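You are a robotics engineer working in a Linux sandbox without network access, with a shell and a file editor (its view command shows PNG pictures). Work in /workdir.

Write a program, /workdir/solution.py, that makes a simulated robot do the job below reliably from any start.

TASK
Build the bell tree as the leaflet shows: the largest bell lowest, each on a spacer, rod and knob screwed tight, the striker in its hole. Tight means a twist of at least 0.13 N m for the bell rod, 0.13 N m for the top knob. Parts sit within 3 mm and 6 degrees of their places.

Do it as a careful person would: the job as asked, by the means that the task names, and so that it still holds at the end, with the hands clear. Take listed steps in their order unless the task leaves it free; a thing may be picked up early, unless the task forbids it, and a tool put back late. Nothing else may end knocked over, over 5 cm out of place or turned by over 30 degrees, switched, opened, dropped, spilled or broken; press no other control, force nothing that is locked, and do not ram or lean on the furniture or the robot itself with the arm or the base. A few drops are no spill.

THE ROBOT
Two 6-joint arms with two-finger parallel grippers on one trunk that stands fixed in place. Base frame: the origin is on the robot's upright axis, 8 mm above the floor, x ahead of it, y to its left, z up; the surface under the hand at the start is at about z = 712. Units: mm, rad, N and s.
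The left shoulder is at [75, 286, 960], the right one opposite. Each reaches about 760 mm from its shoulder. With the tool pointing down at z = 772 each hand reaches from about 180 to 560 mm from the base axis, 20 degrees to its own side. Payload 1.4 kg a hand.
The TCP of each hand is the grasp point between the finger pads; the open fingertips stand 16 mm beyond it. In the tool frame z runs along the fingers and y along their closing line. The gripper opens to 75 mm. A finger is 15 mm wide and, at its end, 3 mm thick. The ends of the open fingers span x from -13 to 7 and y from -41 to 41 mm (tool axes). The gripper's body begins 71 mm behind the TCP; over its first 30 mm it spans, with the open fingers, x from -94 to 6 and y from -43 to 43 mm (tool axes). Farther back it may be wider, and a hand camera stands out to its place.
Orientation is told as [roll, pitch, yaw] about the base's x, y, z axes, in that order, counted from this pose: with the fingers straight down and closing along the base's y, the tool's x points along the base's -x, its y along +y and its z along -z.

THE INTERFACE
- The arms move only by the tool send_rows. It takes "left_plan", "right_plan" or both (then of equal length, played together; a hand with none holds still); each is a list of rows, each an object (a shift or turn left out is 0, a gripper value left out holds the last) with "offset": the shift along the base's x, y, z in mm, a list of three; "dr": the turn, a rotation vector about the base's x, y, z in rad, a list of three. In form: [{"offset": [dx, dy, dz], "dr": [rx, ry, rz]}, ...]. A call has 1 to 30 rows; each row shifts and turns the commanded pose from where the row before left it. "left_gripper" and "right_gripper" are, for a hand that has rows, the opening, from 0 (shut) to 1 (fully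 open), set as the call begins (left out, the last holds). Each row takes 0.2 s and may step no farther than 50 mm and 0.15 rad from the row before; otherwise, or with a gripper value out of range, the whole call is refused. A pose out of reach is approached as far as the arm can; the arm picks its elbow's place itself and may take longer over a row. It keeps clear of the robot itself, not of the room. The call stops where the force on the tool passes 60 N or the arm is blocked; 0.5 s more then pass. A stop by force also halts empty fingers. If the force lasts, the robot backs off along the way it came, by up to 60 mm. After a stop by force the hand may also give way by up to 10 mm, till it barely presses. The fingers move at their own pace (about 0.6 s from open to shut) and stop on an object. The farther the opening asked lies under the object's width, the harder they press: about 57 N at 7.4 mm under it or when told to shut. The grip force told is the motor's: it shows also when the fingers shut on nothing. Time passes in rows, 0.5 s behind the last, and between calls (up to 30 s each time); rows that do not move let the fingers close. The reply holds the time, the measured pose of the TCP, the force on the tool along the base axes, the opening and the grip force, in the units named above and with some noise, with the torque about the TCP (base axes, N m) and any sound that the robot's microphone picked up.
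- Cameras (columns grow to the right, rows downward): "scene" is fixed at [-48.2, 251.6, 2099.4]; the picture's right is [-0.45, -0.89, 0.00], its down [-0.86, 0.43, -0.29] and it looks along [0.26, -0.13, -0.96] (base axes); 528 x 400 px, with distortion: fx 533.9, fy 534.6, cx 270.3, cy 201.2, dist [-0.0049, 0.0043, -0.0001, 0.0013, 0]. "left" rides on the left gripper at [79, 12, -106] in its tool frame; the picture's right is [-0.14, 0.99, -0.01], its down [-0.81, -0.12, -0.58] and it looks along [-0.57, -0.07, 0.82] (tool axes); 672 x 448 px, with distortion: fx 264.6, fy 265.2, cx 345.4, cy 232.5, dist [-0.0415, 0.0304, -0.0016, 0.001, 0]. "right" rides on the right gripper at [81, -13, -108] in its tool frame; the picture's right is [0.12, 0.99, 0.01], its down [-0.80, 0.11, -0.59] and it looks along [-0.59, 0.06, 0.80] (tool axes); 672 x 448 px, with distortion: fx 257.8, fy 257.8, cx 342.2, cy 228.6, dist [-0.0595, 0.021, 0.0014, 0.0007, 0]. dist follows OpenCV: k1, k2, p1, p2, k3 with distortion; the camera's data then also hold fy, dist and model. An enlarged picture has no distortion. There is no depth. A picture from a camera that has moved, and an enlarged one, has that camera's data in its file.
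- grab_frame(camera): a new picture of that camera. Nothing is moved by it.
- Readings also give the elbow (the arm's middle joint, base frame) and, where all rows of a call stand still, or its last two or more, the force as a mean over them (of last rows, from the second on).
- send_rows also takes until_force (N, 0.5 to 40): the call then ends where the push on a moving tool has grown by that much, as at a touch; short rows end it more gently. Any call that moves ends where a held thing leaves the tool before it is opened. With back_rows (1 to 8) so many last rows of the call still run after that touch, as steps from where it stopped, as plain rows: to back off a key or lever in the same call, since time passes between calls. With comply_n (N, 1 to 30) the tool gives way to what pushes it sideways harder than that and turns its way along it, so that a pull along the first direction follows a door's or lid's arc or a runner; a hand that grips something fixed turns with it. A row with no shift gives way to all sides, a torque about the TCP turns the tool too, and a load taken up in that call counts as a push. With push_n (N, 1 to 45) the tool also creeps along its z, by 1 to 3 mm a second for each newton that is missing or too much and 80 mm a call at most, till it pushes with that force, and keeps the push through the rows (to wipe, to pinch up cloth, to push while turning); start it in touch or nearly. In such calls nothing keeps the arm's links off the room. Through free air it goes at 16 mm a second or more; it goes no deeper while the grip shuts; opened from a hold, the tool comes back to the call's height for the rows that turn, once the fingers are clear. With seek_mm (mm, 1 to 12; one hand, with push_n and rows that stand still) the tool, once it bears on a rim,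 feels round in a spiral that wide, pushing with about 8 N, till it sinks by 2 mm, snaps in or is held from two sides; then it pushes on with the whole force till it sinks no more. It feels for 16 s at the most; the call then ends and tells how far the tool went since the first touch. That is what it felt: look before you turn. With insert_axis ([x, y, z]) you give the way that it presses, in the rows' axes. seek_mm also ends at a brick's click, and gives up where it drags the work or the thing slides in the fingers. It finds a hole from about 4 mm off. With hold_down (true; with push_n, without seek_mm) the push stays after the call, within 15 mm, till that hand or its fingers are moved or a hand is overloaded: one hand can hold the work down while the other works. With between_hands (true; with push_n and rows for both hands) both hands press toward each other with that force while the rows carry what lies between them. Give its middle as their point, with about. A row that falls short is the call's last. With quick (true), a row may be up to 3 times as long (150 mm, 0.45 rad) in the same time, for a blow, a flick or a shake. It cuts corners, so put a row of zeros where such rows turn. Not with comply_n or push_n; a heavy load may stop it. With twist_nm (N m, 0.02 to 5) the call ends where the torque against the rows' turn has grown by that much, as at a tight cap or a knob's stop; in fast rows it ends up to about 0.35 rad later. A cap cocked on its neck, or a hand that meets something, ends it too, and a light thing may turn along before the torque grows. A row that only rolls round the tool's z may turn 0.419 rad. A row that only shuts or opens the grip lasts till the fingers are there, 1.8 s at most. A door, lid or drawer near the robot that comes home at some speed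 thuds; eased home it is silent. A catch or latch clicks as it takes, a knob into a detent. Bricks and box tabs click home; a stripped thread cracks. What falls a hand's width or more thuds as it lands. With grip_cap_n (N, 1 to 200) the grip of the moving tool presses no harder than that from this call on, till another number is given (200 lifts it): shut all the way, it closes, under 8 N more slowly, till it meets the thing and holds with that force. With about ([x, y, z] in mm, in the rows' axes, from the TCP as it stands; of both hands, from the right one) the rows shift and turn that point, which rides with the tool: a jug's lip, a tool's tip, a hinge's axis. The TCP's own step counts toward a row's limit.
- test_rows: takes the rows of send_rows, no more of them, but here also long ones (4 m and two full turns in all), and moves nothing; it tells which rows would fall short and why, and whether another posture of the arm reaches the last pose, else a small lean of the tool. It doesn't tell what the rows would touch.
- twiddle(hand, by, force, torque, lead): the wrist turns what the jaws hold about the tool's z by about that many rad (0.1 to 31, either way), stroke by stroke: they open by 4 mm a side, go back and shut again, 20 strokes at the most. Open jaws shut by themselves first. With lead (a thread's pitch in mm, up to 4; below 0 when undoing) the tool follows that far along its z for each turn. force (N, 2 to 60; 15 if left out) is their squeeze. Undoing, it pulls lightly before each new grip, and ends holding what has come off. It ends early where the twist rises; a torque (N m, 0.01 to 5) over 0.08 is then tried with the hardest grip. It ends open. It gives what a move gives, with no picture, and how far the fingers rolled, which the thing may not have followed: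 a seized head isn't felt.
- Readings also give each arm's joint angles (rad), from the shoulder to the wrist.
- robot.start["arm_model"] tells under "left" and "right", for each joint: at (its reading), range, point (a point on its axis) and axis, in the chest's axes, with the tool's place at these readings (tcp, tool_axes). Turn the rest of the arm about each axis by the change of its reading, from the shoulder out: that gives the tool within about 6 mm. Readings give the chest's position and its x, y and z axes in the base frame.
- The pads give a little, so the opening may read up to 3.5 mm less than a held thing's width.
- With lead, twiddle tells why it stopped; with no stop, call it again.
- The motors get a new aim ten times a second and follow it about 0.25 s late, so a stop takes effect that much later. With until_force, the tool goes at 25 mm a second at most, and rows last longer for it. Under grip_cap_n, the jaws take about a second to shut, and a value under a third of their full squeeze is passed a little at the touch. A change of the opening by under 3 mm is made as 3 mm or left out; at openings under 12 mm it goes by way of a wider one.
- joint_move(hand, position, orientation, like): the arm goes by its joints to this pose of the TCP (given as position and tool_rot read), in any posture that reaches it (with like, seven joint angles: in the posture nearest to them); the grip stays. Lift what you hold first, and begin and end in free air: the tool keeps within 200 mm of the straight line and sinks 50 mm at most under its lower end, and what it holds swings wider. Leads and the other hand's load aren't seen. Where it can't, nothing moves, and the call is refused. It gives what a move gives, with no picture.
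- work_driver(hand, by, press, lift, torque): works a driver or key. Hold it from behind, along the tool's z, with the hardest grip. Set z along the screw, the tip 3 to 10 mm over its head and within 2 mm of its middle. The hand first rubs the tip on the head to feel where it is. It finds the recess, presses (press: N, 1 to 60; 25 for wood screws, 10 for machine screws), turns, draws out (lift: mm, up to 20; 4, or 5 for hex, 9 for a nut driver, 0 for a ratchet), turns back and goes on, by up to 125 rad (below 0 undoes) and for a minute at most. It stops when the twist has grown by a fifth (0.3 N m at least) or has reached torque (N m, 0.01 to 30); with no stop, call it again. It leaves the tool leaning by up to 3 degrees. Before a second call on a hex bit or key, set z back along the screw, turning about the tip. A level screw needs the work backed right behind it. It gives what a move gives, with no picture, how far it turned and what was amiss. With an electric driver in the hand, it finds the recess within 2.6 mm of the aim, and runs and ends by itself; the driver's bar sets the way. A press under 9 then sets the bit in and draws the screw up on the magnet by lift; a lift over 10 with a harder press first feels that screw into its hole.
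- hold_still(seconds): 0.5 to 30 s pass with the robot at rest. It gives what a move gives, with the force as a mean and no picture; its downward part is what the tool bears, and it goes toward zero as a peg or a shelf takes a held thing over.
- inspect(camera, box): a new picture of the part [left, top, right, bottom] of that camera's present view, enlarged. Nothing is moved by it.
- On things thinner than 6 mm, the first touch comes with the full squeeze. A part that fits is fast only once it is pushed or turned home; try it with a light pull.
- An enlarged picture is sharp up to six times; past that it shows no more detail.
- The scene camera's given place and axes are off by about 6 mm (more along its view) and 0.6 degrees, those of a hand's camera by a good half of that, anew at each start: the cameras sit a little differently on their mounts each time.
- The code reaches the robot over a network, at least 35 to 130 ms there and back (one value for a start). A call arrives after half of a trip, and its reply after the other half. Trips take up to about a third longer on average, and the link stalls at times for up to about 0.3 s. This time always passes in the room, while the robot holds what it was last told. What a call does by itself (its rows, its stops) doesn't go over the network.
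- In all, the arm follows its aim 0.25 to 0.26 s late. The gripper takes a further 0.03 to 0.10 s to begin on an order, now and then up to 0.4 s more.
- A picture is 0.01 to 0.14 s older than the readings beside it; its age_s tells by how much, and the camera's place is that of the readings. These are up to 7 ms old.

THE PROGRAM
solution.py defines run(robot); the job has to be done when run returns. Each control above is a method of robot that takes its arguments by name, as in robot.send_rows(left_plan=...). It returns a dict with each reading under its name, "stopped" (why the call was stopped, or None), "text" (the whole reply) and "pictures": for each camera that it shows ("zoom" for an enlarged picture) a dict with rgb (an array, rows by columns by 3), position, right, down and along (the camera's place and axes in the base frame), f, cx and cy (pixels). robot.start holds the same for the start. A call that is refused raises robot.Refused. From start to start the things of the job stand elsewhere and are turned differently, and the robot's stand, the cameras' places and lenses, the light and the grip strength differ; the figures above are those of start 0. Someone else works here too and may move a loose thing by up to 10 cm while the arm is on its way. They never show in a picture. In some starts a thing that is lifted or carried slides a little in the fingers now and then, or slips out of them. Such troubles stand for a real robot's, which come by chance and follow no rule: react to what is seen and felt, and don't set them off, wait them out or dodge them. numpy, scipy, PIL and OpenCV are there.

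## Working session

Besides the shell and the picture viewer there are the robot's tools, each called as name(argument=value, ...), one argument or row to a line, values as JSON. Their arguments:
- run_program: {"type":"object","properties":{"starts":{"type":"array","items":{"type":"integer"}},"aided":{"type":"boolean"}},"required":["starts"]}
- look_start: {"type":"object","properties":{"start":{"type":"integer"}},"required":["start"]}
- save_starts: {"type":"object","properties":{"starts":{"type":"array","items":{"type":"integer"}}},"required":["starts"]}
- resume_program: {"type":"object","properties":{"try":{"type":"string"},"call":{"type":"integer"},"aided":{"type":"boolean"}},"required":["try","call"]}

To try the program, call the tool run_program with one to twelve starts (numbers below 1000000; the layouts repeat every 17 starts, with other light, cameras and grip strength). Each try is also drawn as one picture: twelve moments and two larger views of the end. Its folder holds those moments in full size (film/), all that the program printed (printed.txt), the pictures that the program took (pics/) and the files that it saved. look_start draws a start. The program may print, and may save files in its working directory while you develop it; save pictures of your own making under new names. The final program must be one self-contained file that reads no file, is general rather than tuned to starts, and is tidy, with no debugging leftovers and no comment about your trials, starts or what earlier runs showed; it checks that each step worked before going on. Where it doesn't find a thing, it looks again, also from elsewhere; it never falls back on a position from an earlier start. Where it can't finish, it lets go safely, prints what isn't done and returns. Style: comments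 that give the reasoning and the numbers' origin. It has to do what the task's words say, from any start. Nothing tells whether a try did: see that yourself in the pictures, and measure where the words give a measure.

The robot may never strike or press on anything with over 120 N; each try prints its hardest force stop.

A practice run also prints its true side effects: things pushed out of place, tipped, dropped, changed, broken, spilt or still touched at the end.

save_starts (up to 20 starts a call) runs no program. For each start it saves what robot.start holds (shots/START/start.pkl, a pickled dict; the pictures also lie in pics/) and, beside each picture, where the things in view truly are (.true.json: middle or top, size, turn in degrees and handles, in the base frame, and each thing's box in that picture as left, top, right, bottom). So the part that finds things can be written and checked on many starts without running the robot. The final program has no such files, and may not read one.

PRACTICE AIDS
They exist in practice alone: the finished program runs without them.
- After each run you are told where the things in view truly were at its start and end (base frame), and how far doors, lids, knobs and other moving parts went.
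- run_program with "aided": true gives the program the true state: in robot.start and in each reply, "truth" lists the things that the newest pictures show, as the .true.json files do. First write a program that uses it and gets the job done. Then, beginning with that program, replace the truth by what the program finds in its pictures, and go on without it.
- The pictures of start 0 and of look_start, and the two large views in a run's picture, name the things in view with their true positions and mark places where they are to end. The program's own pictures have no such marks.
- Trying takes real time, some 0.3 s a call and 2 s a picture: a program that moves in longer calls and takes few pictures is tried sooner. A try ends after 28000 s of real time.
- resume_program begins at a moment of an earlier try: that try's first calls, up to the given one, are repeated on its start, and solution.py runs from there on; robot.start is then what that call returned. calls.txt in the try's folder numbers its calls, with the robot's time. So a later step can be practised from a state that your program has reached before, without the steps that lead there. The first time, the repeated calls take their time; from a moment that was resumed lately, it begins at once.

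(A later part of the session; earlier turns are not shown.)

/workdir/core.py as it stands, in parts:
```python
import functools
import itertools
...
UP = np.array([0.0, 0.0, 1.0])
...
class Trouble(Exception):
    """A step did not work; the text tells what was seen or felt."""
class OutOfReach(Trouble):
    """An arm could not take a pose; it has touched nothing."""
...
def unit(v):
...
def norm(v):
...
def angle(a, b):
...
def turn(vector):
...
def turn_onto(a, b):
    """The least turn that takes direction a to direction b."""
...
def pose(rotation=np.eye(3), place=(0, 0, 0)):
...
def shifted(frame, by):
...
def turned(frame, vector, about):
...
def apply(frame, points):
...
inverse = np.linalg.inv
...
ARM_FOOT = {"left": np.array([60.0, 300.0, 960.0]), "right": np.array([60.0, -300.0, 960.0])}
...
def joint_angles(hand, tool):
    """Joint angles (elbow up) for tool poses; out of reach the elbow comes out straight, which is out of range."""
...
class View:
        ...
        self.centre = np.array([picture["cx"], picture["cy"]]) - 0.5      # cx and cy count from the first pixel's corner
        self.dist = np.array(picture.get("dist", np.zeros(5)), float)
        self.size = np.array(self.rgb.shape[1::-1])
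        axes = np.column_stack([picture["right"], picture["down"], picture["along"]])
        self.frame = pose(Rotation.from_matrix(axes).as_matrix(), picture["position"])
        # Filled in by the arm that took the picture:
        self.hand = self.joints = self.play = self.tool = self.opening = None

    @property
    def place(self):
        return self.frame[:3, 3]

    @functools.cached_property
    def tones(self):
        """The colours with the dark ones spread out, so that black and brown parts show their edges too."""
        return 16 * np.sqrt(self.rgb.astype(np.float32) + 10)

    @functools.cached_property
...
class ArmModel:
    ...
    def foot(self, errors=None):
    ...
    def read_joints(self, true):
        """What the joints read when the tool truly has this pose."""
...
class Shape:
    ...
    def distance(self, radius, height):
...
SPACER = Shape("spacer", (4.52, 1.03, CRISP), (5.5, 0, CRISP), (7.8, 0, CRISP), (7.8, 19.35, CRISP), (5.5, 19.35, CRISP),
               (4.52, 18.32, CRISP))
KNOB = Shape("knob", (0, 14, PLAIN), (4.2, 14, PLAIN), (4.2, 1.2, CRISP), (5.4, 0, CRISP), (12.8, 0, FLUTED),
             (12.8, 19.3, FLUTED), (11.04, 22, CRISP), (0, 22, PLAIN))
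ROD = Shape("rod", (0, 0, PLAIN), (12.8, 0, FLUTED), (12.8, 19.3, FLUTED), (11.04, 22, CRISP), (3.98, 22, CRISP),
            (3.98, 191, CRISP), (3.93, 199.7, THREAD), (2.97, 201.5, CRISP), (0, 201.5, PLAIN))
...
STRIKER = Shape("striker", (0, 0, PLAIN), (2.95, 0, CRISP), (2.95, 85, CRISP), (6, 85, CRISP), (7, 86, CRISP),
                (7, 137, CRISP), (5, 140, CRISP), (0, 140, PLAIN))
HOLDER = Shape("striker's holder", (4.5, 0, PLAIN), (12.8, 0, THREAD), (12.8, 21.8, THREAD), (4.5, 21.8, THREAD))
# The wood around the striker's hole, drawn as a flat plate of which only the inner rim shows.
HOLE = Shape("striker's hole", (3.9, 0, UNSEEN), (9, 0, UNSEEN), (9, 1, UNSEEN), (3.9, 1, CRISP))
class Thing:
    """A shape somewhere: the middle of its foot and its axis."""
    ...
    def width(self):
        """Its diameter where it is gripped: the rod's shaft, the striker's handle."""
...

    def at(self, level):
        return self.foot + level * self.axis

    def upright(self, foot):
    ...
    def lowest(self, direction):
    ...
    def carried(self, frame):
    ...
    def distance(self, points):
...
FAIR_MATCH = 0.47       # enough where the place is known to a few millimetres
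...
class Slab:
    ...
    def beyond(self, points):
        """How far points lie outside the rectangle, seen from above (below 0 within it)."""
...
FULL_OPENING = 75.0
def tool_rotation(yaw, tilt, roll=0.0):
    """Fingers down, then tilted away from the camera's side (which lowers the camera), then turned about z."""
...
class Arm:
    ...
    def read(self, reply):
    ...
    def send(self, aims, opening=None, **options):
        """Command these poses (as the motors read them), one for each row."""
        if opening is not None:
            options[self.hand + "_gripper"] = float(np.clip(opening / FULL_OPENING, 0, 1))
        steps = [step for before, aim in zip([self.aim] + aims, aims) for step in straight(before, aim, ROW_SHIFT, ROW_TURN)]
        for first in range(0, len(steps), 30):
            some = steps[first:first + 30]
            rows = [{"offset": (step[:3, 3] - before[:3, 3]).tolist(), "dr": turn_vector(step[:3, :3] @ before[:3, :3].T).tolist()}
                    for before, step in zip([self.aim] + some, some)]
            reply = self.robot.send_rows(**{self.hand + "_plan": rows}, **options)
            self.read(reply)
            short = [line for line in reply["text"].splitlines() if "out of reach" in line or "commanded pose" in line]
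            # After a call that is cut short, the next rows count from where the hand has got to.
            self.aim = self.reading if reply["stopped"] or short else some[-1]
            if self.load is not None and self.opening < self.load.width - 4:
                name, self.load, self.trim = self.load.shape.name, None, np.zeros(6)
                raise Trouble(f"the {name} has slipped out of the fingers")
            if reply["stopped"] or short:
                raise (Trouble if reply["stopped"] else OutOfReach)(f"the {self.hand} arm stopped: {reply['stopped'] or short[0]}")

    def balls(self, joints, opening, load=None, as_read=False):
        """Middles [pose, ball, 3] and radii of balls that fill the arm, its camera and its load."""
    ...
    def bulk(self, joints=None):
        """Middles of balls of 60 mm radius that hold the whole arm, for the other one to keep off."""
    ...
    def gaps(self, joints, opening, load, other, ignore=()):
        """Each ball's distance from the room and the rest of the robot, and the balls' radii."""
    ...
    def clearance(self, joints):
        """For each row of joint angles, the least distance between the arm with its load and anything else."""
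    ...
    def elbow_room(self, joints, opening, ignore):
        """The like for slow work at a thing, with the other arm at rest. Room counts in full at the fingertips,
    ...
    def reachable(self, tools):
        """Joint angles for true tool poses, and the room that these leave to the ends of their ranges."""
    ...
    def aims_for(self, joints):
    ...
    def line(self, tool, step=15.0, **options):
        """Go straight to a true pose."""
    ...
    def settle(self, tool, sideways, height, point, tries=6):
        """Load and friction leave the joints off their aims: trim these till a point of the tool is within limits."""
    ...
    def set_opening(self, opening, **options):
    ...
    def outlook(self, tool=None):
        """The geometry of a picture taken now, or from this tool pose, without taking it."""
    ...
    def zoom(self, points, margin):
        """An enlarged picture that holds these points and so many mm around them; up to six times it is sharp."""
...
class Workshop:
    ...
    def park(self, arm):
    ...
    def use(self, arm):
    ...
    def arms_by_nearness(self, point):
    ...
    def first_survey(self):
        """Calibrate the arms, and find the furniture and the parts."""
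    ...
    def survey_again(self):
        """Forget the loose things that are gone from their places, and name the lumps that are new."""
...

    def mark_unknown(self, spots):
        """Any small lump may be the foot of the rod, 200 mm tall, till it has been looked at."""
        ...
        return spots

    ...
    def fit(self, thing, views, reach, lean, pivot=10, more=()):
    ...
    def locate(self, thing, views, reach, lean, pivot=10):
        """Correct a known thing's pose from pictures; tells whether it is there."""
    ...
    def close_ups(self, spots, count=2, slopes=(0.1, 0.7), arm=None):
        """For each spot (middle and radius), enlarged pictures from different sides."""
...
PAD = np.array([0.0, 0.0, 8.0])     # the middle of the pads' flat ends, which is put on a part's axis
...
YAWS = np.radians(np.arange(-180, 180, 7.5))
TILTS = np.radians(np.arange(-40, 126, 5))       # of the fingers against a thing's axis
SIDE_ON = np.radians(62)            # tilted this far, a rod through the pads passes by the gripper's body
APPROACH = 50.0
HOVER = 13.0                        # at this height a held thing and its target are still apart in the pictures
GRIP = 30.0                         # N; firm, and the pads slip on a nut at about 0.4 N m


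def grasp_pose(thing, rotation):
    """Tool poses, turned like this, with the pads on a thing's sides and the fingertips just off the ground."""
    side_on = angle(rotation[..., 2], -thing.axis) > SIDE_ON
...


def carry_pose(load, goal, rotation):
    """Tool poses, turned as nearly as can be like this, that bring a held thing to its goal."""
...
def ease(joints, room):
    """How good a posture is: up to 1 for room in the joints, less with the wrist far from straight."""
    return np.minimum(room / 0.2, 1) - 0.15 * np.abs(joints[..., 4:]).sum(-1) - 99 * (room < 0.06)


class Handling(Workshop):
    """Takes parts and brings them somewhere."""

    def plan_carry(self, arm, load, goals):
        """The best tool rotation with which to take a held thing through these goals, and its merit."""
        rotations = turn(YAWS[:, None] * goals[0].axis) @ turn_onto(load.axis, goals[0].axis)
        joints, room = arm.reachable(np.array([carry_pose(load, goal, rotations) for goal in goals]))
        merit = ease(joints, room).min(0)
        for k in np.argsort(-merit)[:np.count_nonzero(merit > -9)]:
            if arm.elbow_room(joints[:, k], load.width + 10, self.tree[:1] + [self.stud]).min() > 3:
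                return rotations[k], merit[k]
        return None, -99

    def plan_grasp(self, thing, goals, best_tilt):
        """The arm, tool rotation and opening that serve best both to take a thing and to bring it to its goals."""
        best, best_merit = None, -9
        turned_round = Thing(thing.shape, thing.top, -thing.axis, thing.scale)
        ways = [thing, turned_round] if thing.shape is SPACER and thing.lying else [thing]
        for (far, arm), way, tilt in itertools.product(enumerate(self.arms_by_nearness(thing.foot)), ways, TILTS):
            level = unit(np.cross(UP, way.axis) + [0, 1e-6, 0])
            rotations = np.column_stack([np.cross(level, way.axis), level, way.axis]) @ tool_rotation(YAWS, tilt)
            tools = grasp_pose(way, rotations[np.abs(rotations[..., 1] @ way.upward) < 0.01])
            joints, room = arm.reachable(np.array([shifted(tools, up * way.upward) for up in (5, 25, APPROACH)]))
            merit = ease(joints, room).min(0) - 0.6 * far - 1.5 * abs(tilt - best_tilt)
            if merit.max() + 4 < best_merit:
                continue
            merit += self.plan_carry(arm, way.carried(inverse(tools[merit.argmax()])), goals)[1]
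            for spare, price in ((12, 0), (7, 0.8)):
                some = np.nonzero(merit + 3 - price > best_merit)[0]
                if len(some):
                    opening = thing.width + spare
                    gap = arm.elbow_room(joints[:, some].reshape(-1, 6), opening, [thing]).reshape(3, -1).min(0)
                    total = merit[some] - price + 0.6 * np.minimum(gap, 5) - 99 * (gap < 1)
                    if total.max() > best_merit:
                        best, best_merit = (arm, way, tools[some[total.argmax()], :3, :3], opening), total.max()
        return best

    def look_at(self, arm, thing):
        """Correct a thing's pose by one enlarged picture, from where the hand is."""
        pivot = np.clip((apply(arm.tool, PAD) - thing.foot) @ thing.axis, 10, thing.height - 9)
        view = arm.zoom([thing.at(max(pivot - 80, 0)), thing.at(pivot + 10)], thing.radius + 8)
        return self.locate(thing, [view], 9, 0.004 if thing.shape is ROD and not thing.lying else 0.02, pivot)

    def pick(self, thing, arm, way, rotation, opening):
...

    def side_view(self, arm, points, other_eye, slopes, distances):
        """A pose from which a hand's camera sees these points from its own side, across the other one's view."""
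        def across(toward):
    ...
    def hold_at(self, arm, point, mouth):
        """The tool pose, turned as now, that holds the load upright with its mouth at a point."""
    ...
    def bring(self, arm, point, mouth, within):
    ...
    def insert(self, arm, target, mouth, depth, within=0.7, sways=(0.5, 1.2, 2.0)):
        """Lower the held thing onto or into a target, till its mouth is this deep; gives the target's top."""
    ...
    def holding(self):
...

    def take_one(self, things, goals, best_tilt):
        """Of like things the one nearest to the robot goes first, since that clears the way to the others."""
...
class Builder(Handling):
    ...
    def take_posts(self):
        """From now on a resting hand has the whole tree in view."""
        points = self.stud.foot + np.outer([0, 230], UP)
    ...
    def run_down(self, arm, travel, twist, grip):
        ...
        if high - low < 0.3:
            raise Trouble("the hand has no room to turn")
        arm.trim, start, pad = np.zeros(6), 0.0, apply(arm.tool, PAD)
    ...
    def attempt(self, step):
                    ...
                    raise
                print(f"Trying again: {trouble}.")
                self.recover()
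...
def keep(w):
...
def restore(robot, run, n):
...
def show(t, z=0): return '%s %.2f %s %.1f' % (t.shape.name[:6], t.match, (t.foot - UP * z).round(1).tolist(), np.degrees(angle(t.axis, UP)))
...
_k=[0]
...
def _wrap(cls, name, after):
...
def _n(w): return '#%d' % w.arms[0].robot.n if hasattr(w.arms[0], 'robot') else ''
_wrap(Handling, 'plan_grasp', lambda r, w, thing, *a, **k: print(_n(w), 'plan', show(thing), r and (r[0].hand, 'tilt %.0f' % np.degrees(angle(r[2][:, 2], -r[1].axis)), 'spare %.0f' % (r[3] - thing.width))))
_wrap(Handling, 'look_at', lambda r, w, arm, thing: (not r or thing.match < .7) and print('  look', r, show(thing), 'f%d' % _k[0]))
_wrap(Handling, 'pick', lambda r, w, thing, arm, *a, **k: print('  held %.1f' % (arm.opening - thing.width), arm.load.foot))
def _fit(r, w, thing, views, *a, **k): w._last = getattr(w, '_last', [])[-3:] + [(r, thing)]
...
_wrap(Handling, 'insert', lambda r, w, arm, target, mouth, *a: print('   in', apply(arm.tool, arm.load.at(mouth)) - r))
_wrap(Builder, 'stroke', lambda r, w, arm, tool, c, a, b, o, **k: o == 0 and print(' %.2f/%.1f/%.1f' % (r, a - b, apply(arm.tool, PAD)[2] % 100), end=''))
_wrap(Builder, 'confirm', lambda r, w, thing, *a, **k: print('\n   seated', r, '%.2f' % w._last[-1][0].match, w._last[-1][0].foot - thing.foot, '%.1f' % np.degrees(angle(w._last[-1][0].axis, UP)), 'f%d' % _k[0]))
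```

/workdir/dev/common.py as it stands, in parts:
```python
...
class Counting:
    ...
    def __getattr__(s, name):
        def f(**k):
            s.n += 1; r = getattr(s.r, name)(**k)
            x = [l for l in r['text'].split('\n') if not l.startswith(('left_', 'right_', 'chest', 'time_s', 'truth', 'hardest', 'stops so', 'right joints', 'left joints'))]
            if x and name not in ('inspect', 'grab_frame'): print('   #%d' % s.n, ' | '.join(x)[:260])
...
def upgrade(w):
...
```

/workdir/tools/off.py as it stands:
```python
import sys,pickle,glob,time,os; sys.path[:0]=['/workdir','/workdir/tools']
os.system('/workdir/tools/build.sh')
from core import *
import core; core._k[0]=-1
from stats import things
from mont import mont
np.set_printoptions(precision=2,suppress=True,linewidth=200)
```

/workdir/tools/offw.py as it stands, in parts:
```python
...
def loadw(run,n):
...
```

```bash
cd /workdir && sed -i "s/'right joints', 'left joints'/'right joints', 'left joints', 'head pan'/" dev/common.py; grep -E "Trying|wiggle|#[0-9]+ [a-gi-oq-z]|look F|seated F|/" runs/027_start72/printed.txt | grep -v File| sed 's/ *#[0-9]* head pan.*//' | cut -c1-200 | tr '\n' ' ' | cut -c1-1500; cd tools; cat > t_m.py <<'E'
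from offw import *
for run in ('027_start71','027_start72'):
    n=max(int(f.split('st')[-1][:-4]) for f in glob.glob('/workdir/runs/%s/st*.pkl'%run))
    w=upgrade(loadw(run,n)); rod=w.tree[0]; print(n,len(w.tree))
    t=[t for t in w.room.things if t.lying][0]
    goals=[t.upright(rod.top+40*UP),t.upright(w.tree[-1].top+4*UP)]
    print(t.lowest(UP)-w.room.table.top)
    arm=w.arms[1]
    for way in (t,Thing(t.shape,t.top,-t.axis,t.scale)):
      for tilt in np.radians(np.arange(-90,140,10)):
        level = unit(np.cross(UP, way.axis) + [0, 1e-6, 0])
        rotations = np.column_stack([np.cross(level, way.axis), level, way.axis]) @ tool_rotation(YAWS, tilt)
        tools = grasp_pose(way, rotations[(np.abs(rotations[..., 1] @ way.upward) < 0.01)&(rotations[:,2,2]<0)])
        joints, room = arm.reachable(np.array([shifted(tools, up * way.upward) for up in (5, 25, APPROACH)]))
        if room.min()>0:
            g,r=arm.gaps(joints[0],t.width+12,None,arm.other.bulk(arm.other.model.read_joints(arm.other.rest)),[t]);k=(g[0]/np.interp(r, (2, 20), (1, 2.5))).argmin()
            print('%.0f'%np.degrees(tilt),np.degrees(joints[0,0]),'%.1f'%g[0,k],r[k],arm.balls(joints[0],t.width+12)[0][0,k],w.plan_carry(arm, way.carried(inverse(tools[0])), goals)[1])
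E
python3 t_m.py
```

```text
 0.07/1.1/31.2  0.03/2.0/29.1  0.04/2.0/28.3  0.02/2.0/28.2  0.04/2.0/28.4  0.08/2.0/28.1  0.11/2.0/28.2  0.06/2.0/26.2  0.07/2.0/26.4  0.08/2.0/26.0  0.04/2.0/25.4  0.08/2.0/25.2  0.11/2.0/25.2  0.03/2.0/24.2  0.03/2.0/23.9  0.05/2.0/23.7  0.09/2.0/22.4  0.15/2.0/22.8    wiggle 0.5 [-0.2  -0.62 -6.7 ]    wiggle 0.5 [-1.09 -0.82 -5.24] Trying again: no hand can get at the spacer. Trying again: no hand can get at the spacer. Trying again: no hand can get at the spacer. Trying again: no hand can get at the spacer. Trying again: no hand can get at the spacer. 
588 13
0.6449222518140232
110 [15.09 61.44 64.38 34.41  4.19  8.88] 7.6 1.6 [ 573.98 -174.07  739.19] -99
120 [15.82 53.4  83.32 13.71  6.38  8.67] 7.7 1.6 [ 575.39 -173.96  739.32] -99
130 [16.61 49.04 97.57 -5.99  8.63  8.05] 16.0 20.0 [ 429.53 -170.56  779.99] -99
-70 [15.11 61.26 64.74 34.23  4.2   8.9 ] 7.6 1.6 [ 573.28 -174.12  739.19] 0.07717903953561334
-60 [15.84 53.27 83.59 13.58  6.39  8.68] 7.7 1.6 [ 574.69 -174.02  739.32] 0.5952098544322231
-50 [16.63 48.93 97.8  -6.11  8.64  8.06] 16.0 20.0 [ 428.83 -170.61  779.99] 0.6197543989474248
-40 [ 17.44  47.88 108.74 -25.85  10.87   6.98] -10.1 20.0 [ 425.47 -170.87  753.9 ] 0.6210660576804075
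-30 [ 18.24  50.18 116.52 -45.88  12.94   5.39] -24.7 8.0 [ 426.64 -170.78  727.3 ] 0.43187714064625243
-20 [ 18.98  55.74 120.83 -65.82  14.7    3.3 ] -51.0 8.0 [ 432.32 -170.35  701.  ] -99
-10 [ 19.6   63.91 121.27 -84.64  15.98   0.75] -54.3 8.0 [ 443.52 -169.36  690.32] -99Traceback (most recent call last):
  File "/workdir/tools/t_m.py", line 15, in <module>
    if room.min()>0:
       ~~~~~~~~^^
    return umr_minimum(a, axis, None, out, keepdims, initial, where)
ValueError: zero-size array to reduction operation minimum which has no identity
```

```bash
cd /workdir && python3 - <<'E'
p='src/a_geom.py'; s=open(p).read()
s=s.replace("import functools","import contextlib\nimport functools",1)
open(p,'w').write(s)
p='src/d_shape.py'; s=open(p).read()
old=s[s.index("    @property\n    def width"):s.index("    @property\n    def middle")]
s=s.replace(old,"")
s=s.replace('''    def at(self, level):''','''    def width(self, closing=(0, 1, 0)):
        """Its size between fingers that close along this line; the rod is gripped by its shaft."""
        if abs(self.axis @ closing) > 0.7:
            return self.height
        return 8 * self.scale if self.shape is ROD else 2 * self.radius

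    def at(self, level):''')
open(p,'w').write(s)
p='src/f_arm.py'; s=open(p).read()
s=s.replace("self.load.width - 4","self.load.width() - 4.5")
open(p,'w').write(s)

p='src/h_hands.py'; s=open(p).read()
s=s.replace("TILTS = np.radians(np.arange(-40, 126, 5))       # of the fingers against a thing's axis","TILTS = np.radians(np.arange(-30, 81, 5))")
s=s.replace("GRIP = 30.0                         # N; firm, and the pads slip on a nut at about 0.4 N m","GRIP, HARDEST_GRIP = 30.0, 200.0    # N; at the first the pads slip on a nut at about 0.4 N m, the second lifts the cap")
old=s[s.index("    def plan_carry("):s.index("    def side_view(")]
new='''    def plan_carry(self, arm, load, goals):
        """The best tool rotation with which to take a held thing through these goals, and its merit."""
        rotations = turn(YAWS[:, None] * goals[0].axis) @ turn_onto(load.axis, goals[0].axis)
        joints, room = arm.reachable(np.array([carry_pose(load, goal, rotations) for goal in goals]))
        merit = ease(joints, room).min(0)
        for k in np.argsort(-merit)[:np.count_nonzero(merit > USELESS)]:
            if arm.elbow_room(joints[:, k], load.width() + 10, self.tree[:1] + [self.stud]).min() > 3:
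                return rotations[k], merit[k]
        return None, -np.inf

    def plan_grasp(self, thing, goals=(), best_tilt=0.4):
        """The grasp that serves best both to take a thing and to bring it to its goals, if there is any."""
        best = Grasp(USELESS)
        turned_round = Thing(thing.shape, thing.top, -thing.axis, thing.scale)
        ways = [thing, turned_round] if thing.shape is SPACER and thing.lying else [thing]
        # From all sides a standing thing lies alike in the fingers; a lying one is taken by its sides or its ends.
        sides = np.arctan2(*thing.axis[1::-1]) + np.pi / 2 * np.arange(4)[:, None] if thing.lying else [YAWS]
        for (far, arm), way, yaws, tilt in itertools.product(enumerate(self.arms_by_nearness(thing.foot)), ways, sides, TILTS):
            tools = grasp_pose(way, turn_onto(UP, way.upward) @ tool_rotation(yaws, tilt))
            load = way.carried(inverse(tools[0]))
            slant = np.arctan2(-load.axis[0], -load.axis[2]) if goals else tilt
            # The hand's camera has to see the held thing's foot, and what is under it.
            if load.width() > FULL_OPENING - 12 or (goals and (abs(load.axis[1]) > 0.7 or not 0.1 < slant < 1.8)):
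                continue
            joints, room = arm.reachable(np.array([shifted(tools, up * way.upward) for up in (5, 25, APPROACH)]))
            merit = ease(joints, room).min(0) - 0.6 * far - 1.5 * abs(slant - best_tilt)
            if goals and merit.max() + 4 > best.merit:
                merit += self.plan_carry(arm, load, goals)[1]
            for spare, price in ((12, 0), (7, 0.8)):
                some = np.nonzero(merit + 3 - price > best.merit)[0]
                if len(some):
                    opening = load.width() + spare
                    gap = arm.elbow_room(joints[:, some].reshape(-1, 6), opening, [thing]).reshape(3, -1).min(0)
                    total = np.where(gap > 1, merit[some] - price + 0.6 * np.minimum(gap, 5), USELESS)
                    if total.max() > best.merit:
                        best = Grasp(total.max(), arm, way, tools[some[total.argmax()], :3, :3], opening)
        return best if best.arm else None

    def look_at(self, arm, thing):
        """Correct a thing's pose by one enlarged picture, from where the hand is."""
        pivot = np.clip((apply(arm.tool, PAD) - thing.foot) @ thing.axis, 10, thing.height - 9)
        view = arm.zoom([thing.at(max(pivot - 80, 0)), thing.at(pivot + 10)], thing.radius + 8)
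        lean = 0.1 if thing.lying else {ROD: 0.004, SPACER: 0.004}.get(thing.shape, 0.02)
        return self.locate(thing, [view], 9, lean, pivot)

    def grip(self, thing, grasp, force=GRIP):
        """Close the fingers on a thing, looking at it again at each stage of the way down."""
        _, arm, way, rotation, opening = grasp
        thing.foot, thing.axis, width = way.foot, way.axis, way.width(rotation[:, 1])
        heights = [3 * APPROACH] * (thing.shape is ROD and not thing.lying) + [APPROACH, 0]
        for height in heights:
            tool = shifted(grasp_pose(thing, rotation), height * thing.upward)
            if height == heights[0]:
                self.use(arm).travel(tool, opening)
            else:
                arm.line(shifted(tool, 24 * thing.upward))
                arm.settle(shifted(tool, 24 * thing.upward), (opening - width) / 4, 8, PAD)
                arm.line(tool, 6)
            if not self.look_at(arm, thing):
                arm.line(shifted(tool, (heights[0] - height) * thing.upward))
                raise Lost(thing, "is no longer where it was")
        arm.settle(grasp_pose(thing, rotation), 2, 1.2 if thing.shape in BELLS or thing.lying else 2.2, PAD)
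        arm.set_opening(0, grip_cap_n=force)
        closed = arm.opening
        if not -3.5 < closed - width < 1.5:
            self.let_go(arm, heights[0], opening)
            raise Lost(thing, f"is {width:.1f} mm wide, but the fingers closed to {closed:.1f} mm")
        return arm

    def pick(self, thing, grasp):
        arm = self.grip(thing, grasp)
        self.room.things.remove(thing)
        load = thing.carried(inverse(arm.tool))
        centred = [1, abs(load.axis[1]) > 0.7, 1]       # the pads centre what they take by its sides
        arm.load = Thing(load.shape, load.foot * centred, load.axis * centred, load.scale)
        arm.line(shifted(arm.tool, APPROACH * thing.upward), 10)
        arm.trim = joint_angles(arm.hand, arm.aim) - arm.joints
        return arm

    def let_go(self, arm, rise, opening=None):
        """Stop pressing, open the fingers a little and draw them up off the thing."""
        arm.load, arm.trim = None, np.zeros(6)
        arm.send(arm.aims_for(np.array([arm.joints] * 3)), opening or arm.opening + 13)
        arm.line(shifted(arm.tool, rise * UP), 12)

    def free_places(self, arm, load):
        """Poses on the mat, well off all else, in which a hand can put this load down, each with the tool's rotation."""
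        mat, slender = self.room.mat, load.height > 50
        for _ in range(1500):
            spot = apply(mat.frame, [*arm.random.uniform(-1, 1, 2) * (mat.half - 40), 0])
            standing = load.shape in BELLS or (load.shape is not STRIKER and arm.random.random() < 0.3)
            axis = UP if standing else unit([*arm.random.normal(size=2), 0])
            place = Thing(load.shape, spot - load.height / 2 * axis, axis, load.scale)
            place.foot += (mat.top - place.lowest(UP)) * UP
            along = np.linspace(place.foot, place.top, 2 + 8 * slender) * [1, 1, 0] + (mat.top + 10) * UP
            if mat.beyond(along).max() < -25 and self.room.distance(along, [mat, self.room.table]).min() > load.radius + 35:
                rotation, _ = self.plan_carry(arm, load, [place.carried(pose(place=up * UP)) for up in (APPROACH, 4)])
                if rotation is not None and abs(rotation[2, 1]) < 0.2:
                    yield place, rotation

    def put_down(self, arm, place, rotation):
        tool = carry_pose(arm.load, place, rotation)
        self.use(arm).travel(shifted(tool, APPROACH * UP))
        arm.line(shifted(tool, 8 * UP), 10)
        arm.settle(shifted(tool, 8 * UP), 2, 2.5, PAD)
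        arm.line(shifted(tool, -3 * UP), 3)
        self.room.things.append(place)
        self.let_go(arm, APPROACH + max(0, (place.top - tool[:3, 3])[2]))

    def move_to_better_place(self, arm, load, goals, best_tilt):
        """Of some free places, the one from which a thing is best taken on to its goals."""
        def merit(choice):
            grasp = self.plan_grasp(choice[0], goals, best_tilt)
            return grasp.merit if grasp else USELESS

        choices = list(itertools.islice(self.free_places(arm, load), 40))
        if not choices:
            raise Trouble(f"there is no free place for the {load.shape.name}")
        return max(choices, key=merit)

'''.replace("move_to_better_place","better_place")
s=s.replace(old,new)
s=s.replace('''def grasp_pose(thing, rotation):''','''Grasp = collections.namedtuple("Grasp", "merit arm way rotation opening", defaults=[None] * 4)


class Lost(Trouble):
    """A thing is not where or what it was taken to be."""

    def __init__(self, thing, finding):
        super().__init__(f"the {thing.shape.name} {finding}")
        self.thing = thing


def grasp_pose(thing, rotation):''').replace("the second lifts the cap\n\n\n","the second lifts the cap\nUSELESS = -9.0                      # the merit of a grasp or posture that will not do\n\n")
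s=s.replace("    return np.minimum(room / 0.2, 1) - 0.15 * np.abs(joints[..., 4:]).sum(-1) - 99 * (room < 0.06)","    return np.where(room > 0.06, np.minimum(room / 0.2, 1) - 0.15 * np.abs(joints[..., 4:]).sum(-1), -np.inf)")
s=s[:s.index("    def take_one(")]+'''    def take_one(self, goals, best_tilt):
        """Of like things the one nearest to the robot goes first, since that clears the way to the others.
        One that lies awkwardly is first put where it can be taken better."""
        shape = goals[0].shape
        for _ in range(4):
            things = sorted((thing for thing in self.room.things if thing.shape is shape and thing not in self.tree),
                            key=lambda thing: (thing.lying, thing.foot[0]))
            for wanted, thing in itertools.product((goals, ()), things):
                grasp = self.plan_grasp(thing, wanted, best_tilt if wanted else 0.2)
                if grasp and wanted:
                    return self.pick(thing, grasp)
                if grasp:
                    arm = self.pick(thing, grasp)
                    self.put_down(arm, *self.better_place(arm, arm.load, goals, best_tilt))
                    break
            else:
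                break
        raise Trouble(f"no hand can get at the {shape.name}" if things else f"no {shape.name} has been found")

    def fetch(self, shape, target, last, best_tilt):
        """Take a loose thing and hold it upright over a target, in a posture that also brings its foot to `last`."""
        goals = [Thing(shape, foot, UP, self.scale) for foot in (target.top + 40 * UP, last + 4 * UP)]
        arm = self.holding() or self.take_one(goals, best_tilt)
        rotation, _ = self.plan_carry(arm, arm.load, goals)
        if rotation is None:
            raise Trouble(f"the {shape.name} cannot be brought to its place as it lies in the fingers")
        self.use(arm).travel(carry_pose(arm.load, goals[0], rotation))
        return arm
'''
s=s.replace("def better_place(self, arm, load, goals, best_tilt):","def better_place(self, arm, goals=(), best_tilt=0.4):").replace("self.better_place(arm, arm.load, goals","self.better_place(arm, goals")
s=s.replace("self.free_places(arm, load), 40))","self.free_places(arm, arm.load), 40 if goals else 5))").replace("no free place for the {load.","no free place for the {arm.load.")
open(p,'w').write(s)
p='src/a_geom.py'; s=open(p).read()
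s=s.replace("import contextlib","import collections\nimport contextlib",1)
open(p,'w').write(s)
E
cat > src/i_build.py <<'E'


# ---------------------------------------------------------- building the tree

PITCH = 1.25            # of both threads (M8)
TIGHT = 0.22            # N m as read: the 0.13 asked for, and twice the scatter of the reading on top
BELL_MOUTH = 14.5       # a bell's bore begins this high above its rim; there it rests on its spacer
ROD_FOOT = 22.0         # the height of the rod's foot, on which the first spacer rests
HOLE_DEPTH = 20.0
NUT_START = 1.8         # a nut that is on its thread sinks 3.5 mm before any turn; half of that tells that it is on
FINGER_DEPTH = 66.0     # from the pads to the gripper's body
SWING = np.linspace(-1.3, 1.3, 53)      # angles through which a hand may swing round a thread


class Builder(Handling):
    """The steps of the leaflet. Each may be called again after a trouble, and goes on from how things are then."""

    def take_posts(self):
        """From now on a resting hand has the whole tree in view."""
        points = self.stud.foot + np.outer([0, 230], UP)
        for arm in self.arms:
            self.park(self.use(arm))
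            posts = (self.side_view(arm, points, ARM_FOOT[arm.other.hand], (1.0, 1.4), (far - 60, far))
                     for far in range(560, 380, -20))
            arm.rest = next((post for post in posts if post is not None), arm.rest)

    def mounted(self, thing):
        self.tree.append(thing)
        self.room.things.append(thing)

    def is_there(self, thing, views):
        return bool(views) and self.fit(thing, views, 6, 0.03).match > FAIR_MATCH

    def confirm(self, thing, arm):
        """Check that a picture shows a part at its place; if the first doesn't, it is looked at from elsewhere."""
        if not (self.is_there(thing, [arm.zoom(thing.at(10), 35)]) or self.is_there(thing, self.side_views(thing))):
            raise Trouble(f"the {thing.shape.name} is not seen at its place")

    def side_views(self, thing):
        return self.close_ups([(thing.at(10), 20)], slopes=(0.9, 1.35))[0]

    # Screwing. The wrist cannot point straight down out here, so the tilted hand swings round the thread's axis.

    def free_swing(self, arm, tool, centre, opening):
        """The angles between which a hand is free to swing from this pose round an upright through `centre`."""
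        joints, room = arm.reachable(np.array([turned(tool, a * UP, centre) for a in SWING]))
        blocked = (room < 0.1) | (arm.elbow_room(joints, opening, self.tree + [self.stud]) < 2.5)
        return (SWING[blocked & (SWING < 0.01)].max(initial=SWING[0]) + 0.05,
                SWING[blocked & (SWING > -0.01)].min(initial=SWING[-1]) - 0.05)

    def stroke(self, arm, tool, centre, start, end, opening, **options):
        """Set the fingers, then swing. Gives the twist that is read against a clockwise turn."""
        angles = np.r_[[start] * 3, np.linspace(start, end, int(abs(end - start) / 0.138) + 2)[1:], end]
        arm.send(arm.aims_for(arm.model.read_joints(np.array([turned(tool, a * UP, centre) for a in angles]))), opening, **options)
        return (arm.moment + np.cross(arm.tool[:3, 3] - centre, arm.force) / 1000)[2]

    def run_down(self, arm, tool, centre, opening, travel, twist, grip):
        """Screw a nut down by so many mm, stroke by stroke, or till the twist is reached, which is told. The thread
        hardly locks, so the fingers always open before the hand turns back; they end open."""
        low, high = self.free_swing(arm, tool, centre, opening)
        if high - low < 0.25:
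            raise OutOfReach("the hand has no room to turn")
        arm.load, arm.trim, start, friction = None, np.zeros(6), 0.0, 0.0
        while travel > 0:
            # If the twist is still missing near the end, the pads are slipping: the last strokes grip harder.
            felt = self.stroke(arm, tool, centre, start, low, 0, grip_cap_n=grip if travel > 1 else HARDEST_GRIP)
            advance = self.scale * PITCH * (start - low) / (2 * np.pi)
            tool, travel, start = shifted(tool, -advance * UP), travel - advance, high
            if felt - friction > twist:
                # The reading includes the joints' friction; the stroke's end with open fingers tells that alone.
                self.stroke(arm, tool, centre, low, low + 0.25, opening)
                friction = self.stroke(arm, tool, centre, low + 0.25, low, opening)
                if felt - friction > twist:
                    return True
            self.stroke(arm, tool, centre, low, high, opening)
        return False

    def screw_on(self, shape, target, seat, best_tilt, spare, twist, grip):
        """Set a nut on its thread and screw it down to its seat and so much more, or till the twist is reached."""
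        arm = self.fetch(shape, target, seat, best_tilt)
        self.insert(arm, target, 0, NUT_START)
        centre, opening = apply(arm.tool, arm.load.foot), arm.load.width() + 13
        travel = (target.top - seat)[2] - 2 * NUT_START + spare
        try:
            return self.run_down(arm, self.hold_at(arm, centre - UP, 0), centre, opening, travel, twist, grip)
        finally:
            self.mounted(Thing(shape, seat, UP, self.scale))
            self.leave_nut(arm, opening)

    def leave_nut(self, arm, opening):
        """Rise, and where the rod is still between the fingers, draw back from it."""
        self.let_go(arm, APPROACH, opening)
        arm.line(shifted(arm.tool, self.step_back(arm.tool)))

    def step_back(self, tool):
        return -40 * unit(tool[:3, 2] * [1, 1, 0]) * (tool[2, 3] < self.tree[0].top[2])

    def tighten(self, nut, level, tilts):
        """Take hold of a nut that is on its thread, at this height on it, and screw it tight."""
        opening, choices = 2 * nut.radius + 12, []
        for arm, tilt, aside in itertools.product(self.arms, np.radians(tilts), (0, -0.4, 0.4, -0.8, 0.8)):
            rotation = tool_rotation(np.arctan2(*(nut.foot - ARM_FOOT[arm.hand])[1::-1]) + aside, tilt)
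            tool = pose(rotation, nut.at(level) - rotation @ PAD)
            low, high = self.free_swing(arm, tool, nut.foot, opening)
            choices.append((min(-low, 0.6) + min(high, 0.3) - 0.2 * abs(aside), arm, tool))
        room, arm, tool = max(choices, key=lambda choice: choice[0])
        if room < 0.1:
            raise Trouble(f"no hand has room to tighten the {nut.shape.name}")
        above = shifted(tool, APPROACH * UP)
        self.use(arm).travel(shifted(above, self.step_back(above)), opening)
        try:
            arm.line(above)
            seen = self.fit(nut, [arm.zoom([nut.foot, nut.at(30)], 20)], 8, 0.004)
            if seen.match < FAIR_MATCH:
                raise Lost(nut, "is not on its thread")
            arm.line(shifted(tool, seen.foot - nut.foot), 8)
            seen = self.fit(seen, [arm.zoom([nut.foot, nut.at(30)], 20)], 5, 0.004)
            tool = shifted(tool, seen.foot - nut.foot)
            arm.settle(tool, 1.2, 1.5, PAD)
            if not self.run_down(arm, tool, seen.foot, opening, max((seen.foot - nut.foot)[2], 0) + 3, TIGHT, GRIP):
                raise Trouble(f"the {nut.shape.name} does not come tight")
        finally:
            self.leave_nut(arm, opening)

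    # The steps.

    def mount_rod(self):
        if not self.tree:
            self.screw_on(ROD, self.stud, self.stud.foot, SIDE_ON + 0.05, 0.5, 0.12, HARDEST_GRIP)
        # The pads slip on the thin shaft at about the twist asked for, so the foot is gripped for the last bit.
        self.tighten(self.tree[0], 20, (60, 65))

    def thread_on(self, shape):
        rod, below = self.tree[0], self.tree[-1]
        mouth = self.scale * BELL_MOUTH * (shape in BELLS)
        ring = Thing(shape, (rod.at(self.scale * ROD_FOOT) if below is rod else below.top) - mouth * UP, UP, self.scale)
        # One that slipped out of the fingers over the rod may have found its place by itself.
        if not (self.second_try and self.holding() is None and self.is_there(ring, self.side_views(ring))):
            deepest = max(ring.foot, rod.top - 100 * UP, key=lambda point: point[2])
            # The more the hand is tilted, the farther the rod's tip can pass between the fingers.
            arm = self.fetch(shape, rod, deepest, np.interp((rod.top - ring.foot)[2], (80, 130), (0.5, 0.85)))
            top = self.insert(arm, rod, mouth, 5)
            tilt = min(angle(arm.load.axis, -UP), SIDE_ON)
            way_down = FINGER_DEPTH / np.cos(tilt) - 8 + (PAD - arm.load.foot) @ arm.load.axis
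            with contextlib.suppress(OutOfReach):
                arm.line(self.hold_at(arm, top - min(way_down, (rod.top - deepest)[2]) * UP, 0), 10)
            self.let_go(arm, top[2] + 30 - apply(arm.tool, PAD)[2])
            self.confirm(ring, arm.other)
        self.mounted(ring)

    def mount_knob(self):
        fresh = self.tree[-1].shape is not KNOB
        if not (fresh and self.screw_on(KNOB, self.tree[0], self.tree[-1].top, 0.55, 3.5, TIGHT, GRIP)):
            self.tighten(self.tree[-1], 12, (25, 35, 45, 55))
        self.confirm(self.tree[-1], max(self.arms, key=lambda arm: norm(arm.tool[:3, 3] - self.tree[-1].foot)))

    def seat_striker(self):
        striker = Thing(STRIKER, self.hole.top - self.scale * HOLE_DEPTH * UP, UP, self.scale)
        if not (self.second_try and self.holding() is None and self.find_striker(striker)):
            for loose in self.room.things:
                if loose.shape is STRIKER:
                    self.find_striker(loose)
            arm = self.fetch(STRIKER, self.hole, striker.foot, 0.5)
            post = self.side_view(arm.other, self.hole.top + np.outer([0, 45], UP), arm.outlook().place, (0.6, 1.15), (280, 420))
            if post is not None:
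                arm.other.travel(post)
            top = self.insert(arm, self.hole, 0, 4, 0.4, (0.35, 0.6))
            self.bring(arm, top - (HOLE_DEPTH - 7) * UP, 0, 0.8)
            arm.line(self.hold_at(arm, top - (HOLE_DEPTH + 4) * UP, 0), 3)
            self.let_go(arm, 70)
            self.room.things.append(striker)
            if not self.find_striker(striker):
                raise Lost(striker, "is not seen in its hole")
            self.room.things.remove(striker)
        self.mounted(striker)

    def find_striker(self, striker):
        return self.locate(striker, self.close_ups([(striker.at(80), 50)], slopes=(0.7, 1.2))[0], 10, 0.08, 70)

    def straighten_striker(self):
        """Its hole lets it lean by 5 degrees; set within 2 degrees of upright it stands on its flat end."""
        striker = self.tree[-1]
        for _ in range(6):
            if angle(striker.axis, UP) < np.radians(2):
                return
            grasp = self.plan_grasp(striker)
            if grasp is None:
                break
            arm = self.grip(striker, grasp, 6)      # lightly, so that it turns between the pads
            tool = shifted(arm.tool, (UP - striker.axis) * [1, 1, 0] * (apply(arm.tool, PAD) - striker.foot)[2])
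            arm.line(tool, 2)
            arm.settle(tool, 0.8, 4, PAD)
            self.let_go(arm, 70)
            self.find_striker(striker)
        raise Trouble("the striker leans in its hole")

    def steps(self):
        rings = [(f"the {name}", functools.partial(self.thread_on, shape))
                 for bell in BELLS for name, shape in ((f"{bell.name}'s spacer", SPACER), (bell.name, bell))]
        return [("the rod", self.mount_rod), *rings, ("the knob", self.mount_knob), ("the striker", self.seat_striker),
                ("setting the striker upright", self.straighten_striker)]

    def empty_hands(self):
        """Put down what a hand holds, and take both hands out of the way."""
        for arm in self.arms:
            if arm.clearance(arm.joints)[0] < 5:
                with contextlib.suppress(OutOfReach):
                    arm.line(shifted(arm.tool, APPROACH * UP), 10)
            if arm.load is not None:
                self.put_down(arm, *self.better_place(arm))
        for arm in sorted(self.arms, key=lambda arm: arm.side * arm.tool[1, 3]):
            self.park(arm)

    def attempt(self, step, tries=6):
        """After a trouble the hands are emptied, the table is looked over afresh, and the step is tried again."""
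        for count in range(1, tries + 1):
            try:
                self.second_try = count > 1
                if self.second_try:
                    self.empty_hands()
                    self.survey_again()
                return step()
            except Trouble as trouble:
                if count == tries:
                    raise
                print(f"Trying again: {trouble}.")
                if isinstance(trouble, Lost):
                    self.forget(trouble.thing)


def run(robot):
    builder = Builder(robot)
    steps = builder.steps()
    try:
        builder.first_survey()
        builder.take_posts()
        while steps:
            builder.attempt(steps[0][1])
            del steps[0]
        print("The bell tree is built: rod and knob are tight, and the striker stands in its hole.")
    except (Trouble, robot.Refused) as trouble:
        print(f"Giving up: {trouble}. Not done: {', '.join(name for name, _ in steps)}.")
    try:
        builder.empty_hands()
    except (Trouble, robot.Refused) as trouble:
        print(f"The hands could not be cleared: {trouble}.")
E
python3 - <<'E'
p='src/g_find.py'; s=open(p).read()
s=s.replace('''    def mark_unknown(''','''    def forget(self, lost):
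        self.tree, self.room.things = ([thing for thing in things if thing is not lost] for things in (self.tree, self.room.things))

    def mark_unknown(''')
open(p,'w').write(s)
p='src/i_build.py'; s=open(p).read()
s=s.replace('''and goes on from how things are then."""
''','''and goes on from how things are then."""

    second_try = False
''')
open(p,'w').write(s)
p='dev/common.py'; s=open(p).read()
a=s.index("_wrap(Handling, 'plan_grasp'"); b=s.index("_wrap(Handling, 'look_at'")
s=s[:a]+'''_grip=Handling.grip
def _g(w, thing, r, *a):
    print(_n(w), 'grip', show(thing), r.arm.hand, 'merit %.1f tilt %.0f' % (r.merit, np.degrees(angle(r.rotation[:, 2], -r.way.axis))), 'open %.0f' % r.opening); return _grip(w, thing, r, *a)
Handling.grip=_g
_wrap(Handling, 'put_down', lambda r, w, arm, place, *a: print(_n(w), 'put', show(place)))
_wrap(Builder, 'find_striker', lambda r, w, t: print(_n(w), 'striker', r, show(t), 'f%d' % _k[0]))
_wrap(Builder, 'run_down', lambda r, w, *a: print(' ->', r))
'''+s[b:]
s=s.replace("lambda r, w, thing, arm, *a, **k: print('  held %.1f' % (arm.opening - thing.width), arm.load.foot))","lambda arm, *a: print('  held %.1f' % (arm.opening - arm.load.width()), arm.load.foot))")
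s=s.replace("o == 0 and print(' %.2f/%.1f/%.1f' % (r, a - b, apply(arm.tool, PAD)[2] % 100), end='')","a > b and print(' %.2f%s' % (r, '/%.1f' % (a - b) if a - b < 1.5 else ''), end='')")
s=s.replace("_wrap(Builder, 'confirm'","_wrap(Builder, 'is_there'").replace("'\\n   seated'","'   seated'")
open(p,'w').write(s)
E
cat > dev/e8.py <<'E'
RUN,N='027_start71',588
def run(robot):
    w,robot=restore(robot,RUN,N); upgrade(w)
    for t in list(w.room.things):
        if t.shape is KNOB and t.match<.7: w.room.things.remove(t); w.room.things+=[Thing(HOLDER,t.foot,UP,t.scale),Thing(STRIKER,[*t.foot[:2],w.room.mat.top],UP,t.scale)]
    try:
        for _,s in w.steps()[len(w.tree):]:
            w.attempt(s,2); keep(w)
        w.empty_hands()
    except Exception:
        import traceback; print(traceback.format_exc())
E
tools/build.sh dev/e8.py; python3 -m pyflakes core.py 2>/dev/null | head
```

```text
(no output)
```

resume_program(
  try="027_start71",
  call=588,
)

```text
start 71: the program ran to its end; ended at 2070 s after 398 calls; force stops 0; side effects: the hand isn't clear of bell striker; picture: runs/029_start71/film.png
truly, at the start (base frame, mm): wooden spacer middle [235.0, -64.0, 751.0], turned 19.0 degrees; red banded bell middle [389.0, 445.0, 747.0], turned -129.0 degrees; wooden spacer middle [441.0, -358.0, 751.0], turned -137.0 degrees; orange banded bell middle [248.0, 138.0, 750.0], turned -137.0 degrees; wooden spacer middle [509.0, -231.0, 751.0], turned -162.0 degrees; yellow banded bell middle [573.0, 430.0, 744.0], turned 83.0 degrees; wooden spacer middle [571.0, -168.0, 734.0], turned -86.0 degrees; green banded bell middle [344.0, -35.0, 750.0], turned -90.0 degrees; wooden spacer middle [454.0, -133.0, 751.0], turned 66.0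 degrees; teal banded bell middle [416.0, 122.0, 750.0], turned 122.0 degrees; wooden spacer middle [295.0, -124.0, 751.0], turned 77.0 degrees; blue banded bell middle [394.0, 387.0, 750.0], turned -93.0 degrees; wooden spacer middle [235.0, -137.0, 751.0], turned 61.0 degrees; purple banded bell middle [579.0, 160.0, 742.0], turned -167.0 degrees; bell striker middle [486.0, -298.0, 810.0], turned -93.0 degrees; bell rod middle [493.0, -185.0, 841.0], turned -12.0 degrees
truly, at the end (base frame, mm): red banded bell middle [441.0, 6.0, 801.0], turned 154.0 degrees; orange banded bell middle [442.0, 6.0, 825.0], turned -90.0 degrees; yellow banded bell middle [441.0, 6.0, 849.0], turned 23.0 degrees; wooden spacer middle [441.0, 6.0, 940.0], turned 11.0 degrees; green banded bell middle [442.0, 5.0, 872.0], turned -92.0 degrees; teal banded bell middle [442.0, 5.0, 896.0], turned 144.0 degrees; blue banded bell middle [442.0, 6.0, 920.0], turned -148.0 degrees; purple banded bell middle [441.0, 6.0, 944.0], turned 161.0 degrees; bell striker middle [432.0, -74.0, 814.0], turned -80.0 degrees; bell rod middle [442.0, 6.0, 865.0], turned -20.0 degrees; top knob middle [442.0, 6.0, 966.0], turned 21.0 degrees; bell tree base middle [441.0, -4.0, 758.0], turned -94.0 degrees; bell tree work board middle [392.0, 8.0, 745.0], turned -93.0 degrees; bell tree leaflet middle [753.0, -25.0, 852.0], turned -82.0 degrees
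.03  1.59] 0.3 f36
== state 732 t 613
#738 striker True strike 0.82 [491.0, -287.9, 741.2] 4.2 f37
#738 grip strike 0.82 [491.0, -287.9, 741.2] 4.2 right merit 4.8 tilt 35 open 26
  held -1.0 [59.55 -0.   88.64]
    l 0.91 0.67 [-0.5 -1.4 13.1] 0.5    r 0.86 0.74 [-3.1 -1.  17. ] 1.2 f43
    l 0.91 0.68 [ 1.7 -0.9  9.9] 1.2    r 0.86 0.72 [-0.7 -0.7 13.4] 0.1 f47
   aligned [ 0.06  0.24 12.17] top [ 1.52  0.08 -3.6 ]
   in [ 1.12  0.85 -8.86]
#778 striker True strike 0.65 [439.7, -61.9, 747.3] 4.3 f48
== state 778 t 698
#778 grip strike 0.65 [439.7, -61.9, 747.3] 4.3 right merit 3.9 tilt 25 open 26
#799 striker True strike 0.63 [437.9, -63.2, 747.2] 4.9 f51
#799 grip strike 0.63 [437.9, -63.2, 747.2] 4.9 right merit 3.9 tilt 25 open 26
#822 striker True strike 0.61 [439.2, -62.6, 746.7] 4.9 f54
#822 grip strike 0.61 [439.2, -62.6, 746.7] 4.9 right merit 3.9 tilt 25 open 26
  look True strike 0.70 [439.5, -60.5, 744.5] 4.2 f56
#844 striker True strike 0.65 [438.6, -60.6, 746.4] 4.9 f57
#844 grip strike 0.65 [438.6, -60.6, 746.4] 4.9 right merit 3.9 tilt 25 open 26
#864 striker True strike 0.64 [437.8, -60.6, 746.9] 4.8 f60
#864 grip strike 0.64 [437.8, -60.6, 746.9] 4.8 right merit 3.9 tilt 25 open 26
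#885 striker True strike 0.62 [438.5, -61.8, 746.2] 5.8 f63
#885 grip strike 0.62 [438.5, -61.8, 746.2] 5.8 right merit 3.9 tilt 25 open 26
#906 striker False strike 0.72 [438.2, -60.5, 744.6] 6.1 f66
Trying again: the striker leans in its hole.
#982 grip strike 0.72 [438.2, -60.5, 744.6] 6.1 right merit 3.9 tilt 25 open 26
  look False strike 0.72 [438.2, -60.5, 744.6] 6.1 f67
Traceback (most recent call last):
  File "solution.py", line 2077, in run
    w.attempt(s,2); keep(w)
    ~~~~~~~~~^^^^^
  File "solution.py", line 1967, in attempt
    return step()
  File "solution.py", line 1934, in straighten_striker
    arm = self.grip(striker, grasp, 6)      # lightly, so that it turns between the pads
  File "solution.py", line 2055, in _g
    print(_n(w), 'grip', show(thing), r.arm.hand, 'merit %.1f tilt %.0f' % (r.merit, np.degrees(angle(r.rotation[:, 2], -r.way.axis))), 'open %.0f' % r.opening); return _grip(w, thing, r, *a)
                                                                                                                                                                         ~~~~~^^^^^^^^^^^^^^^^^
  File "solution.py", line 1567, in grip
    raise Lost(thing, "is no longer where it was")
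<run_path>.Lost: the striker is no longer where it was
```

```bash
cd /workdir
head -32 runs/029_start71/printed.txt | cut -c1-200; cd runs/029_start71; python3 ../../tools/mont.py ../../my/a.png 4 400 fit0{48,49,50,51,53,54,66,67}.jpg
```

```text
#588 grip spacer 0.67 [565.5, -159.3, 738.4] 88.7 right merit 3.9 tilt 104 open 28
  look True spacer 0.66 [563.2, -159.6, 738.6] 90.4 f1
  held -1.6 [11.03  0.    9.96]
#603 put spacer 0.00 [315.3, -270.7, 751.8] 90.0
#603 grip spacer 0.00 [315.3, -270.7, 751.8] 90.0 right merit 4.1 tilt 60 open 28
  look True spacer 0.70 [315.0, -270.8, 755.2] 88.6 f3
  look True spacer 0.67 [315.0, -270.5, 752.5] 88.7 f4
  held -1.3 [ 8.82  0.   14.47]
    l 0.00 0.00 None 0.3    r 0.83 0.50 [-0.7 -3.3 16.9] 1.3 f8
    l 0.01 0.02 None 0.1    r 0.82 0.54 [ 0.1  0.3 12.9] 0.3 f12
   aligned [ 0.33  0.45 12.92] top [ 1.66  2.21 -2.2 ]
   wiggle 0.5 [1.28 2.6  2.  ]
   wiggle 1.2 [1.26 0.59 2.24]
   wiggle 2.0 [1.84 0.12 2.35]
    l 0.00 0.00 None 0.2    r 0.46 0.76 [-0.2 -1.4 14.6] 0.1 f17
   aligned [ 0.03 -1.2  14.46] top [ 0.36  0.67 -0.98]
   wiggle 0.5 [-1.47 -2.05 -7.77]
   in [-1.47 -2.05 -9.77]
   seated True 0.57 [-1.22  1.22  0.21] 1.3 f18
== state 644 t 172
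#644 grip purple 0.77 [572.8, 170.1, 737.0] 25.9 left merit 4.5 tilt 45 open 46
  held -1.7 [ 7.98 -0.   17.36]
    r 0.79 0.52 [ 1.8 -0.2 27.3] 1.3    l 0.64 0.51 [ 2.7 -4.2 27.4] 0.5 f24
    r 0.78 0.52 [ 1.7  2.8 25.7] 1.1    l 0.63 0.47 [ 2.8 -1.3 25.7] 0.1 f28
   aligned [ 0.32  0.83 26.65] top [ 0.33  1.03 -0.99]
   in [  0.51  -0.5  -10.93]
   seated True 0.77 [-0.26  1.68  0.52] 1.0 f29
== state 679 t 224
#679 grip knob 0.78 [351.8, 132.6, 743.2] 0.1 left merit 4.9 tilt 30 open 38
  held -0.7 [ 7.27 -0.   20.55]
    r 0.78 0.55 [ 0.1 -2.  15.4] 0.5    l 0.69 0.63 [ 0.6 -0.3 15. ] 0.2 f35
   aligned [ 1.02 -0.64 14.65] top [-0.82  0.95 -0.9 ]
```

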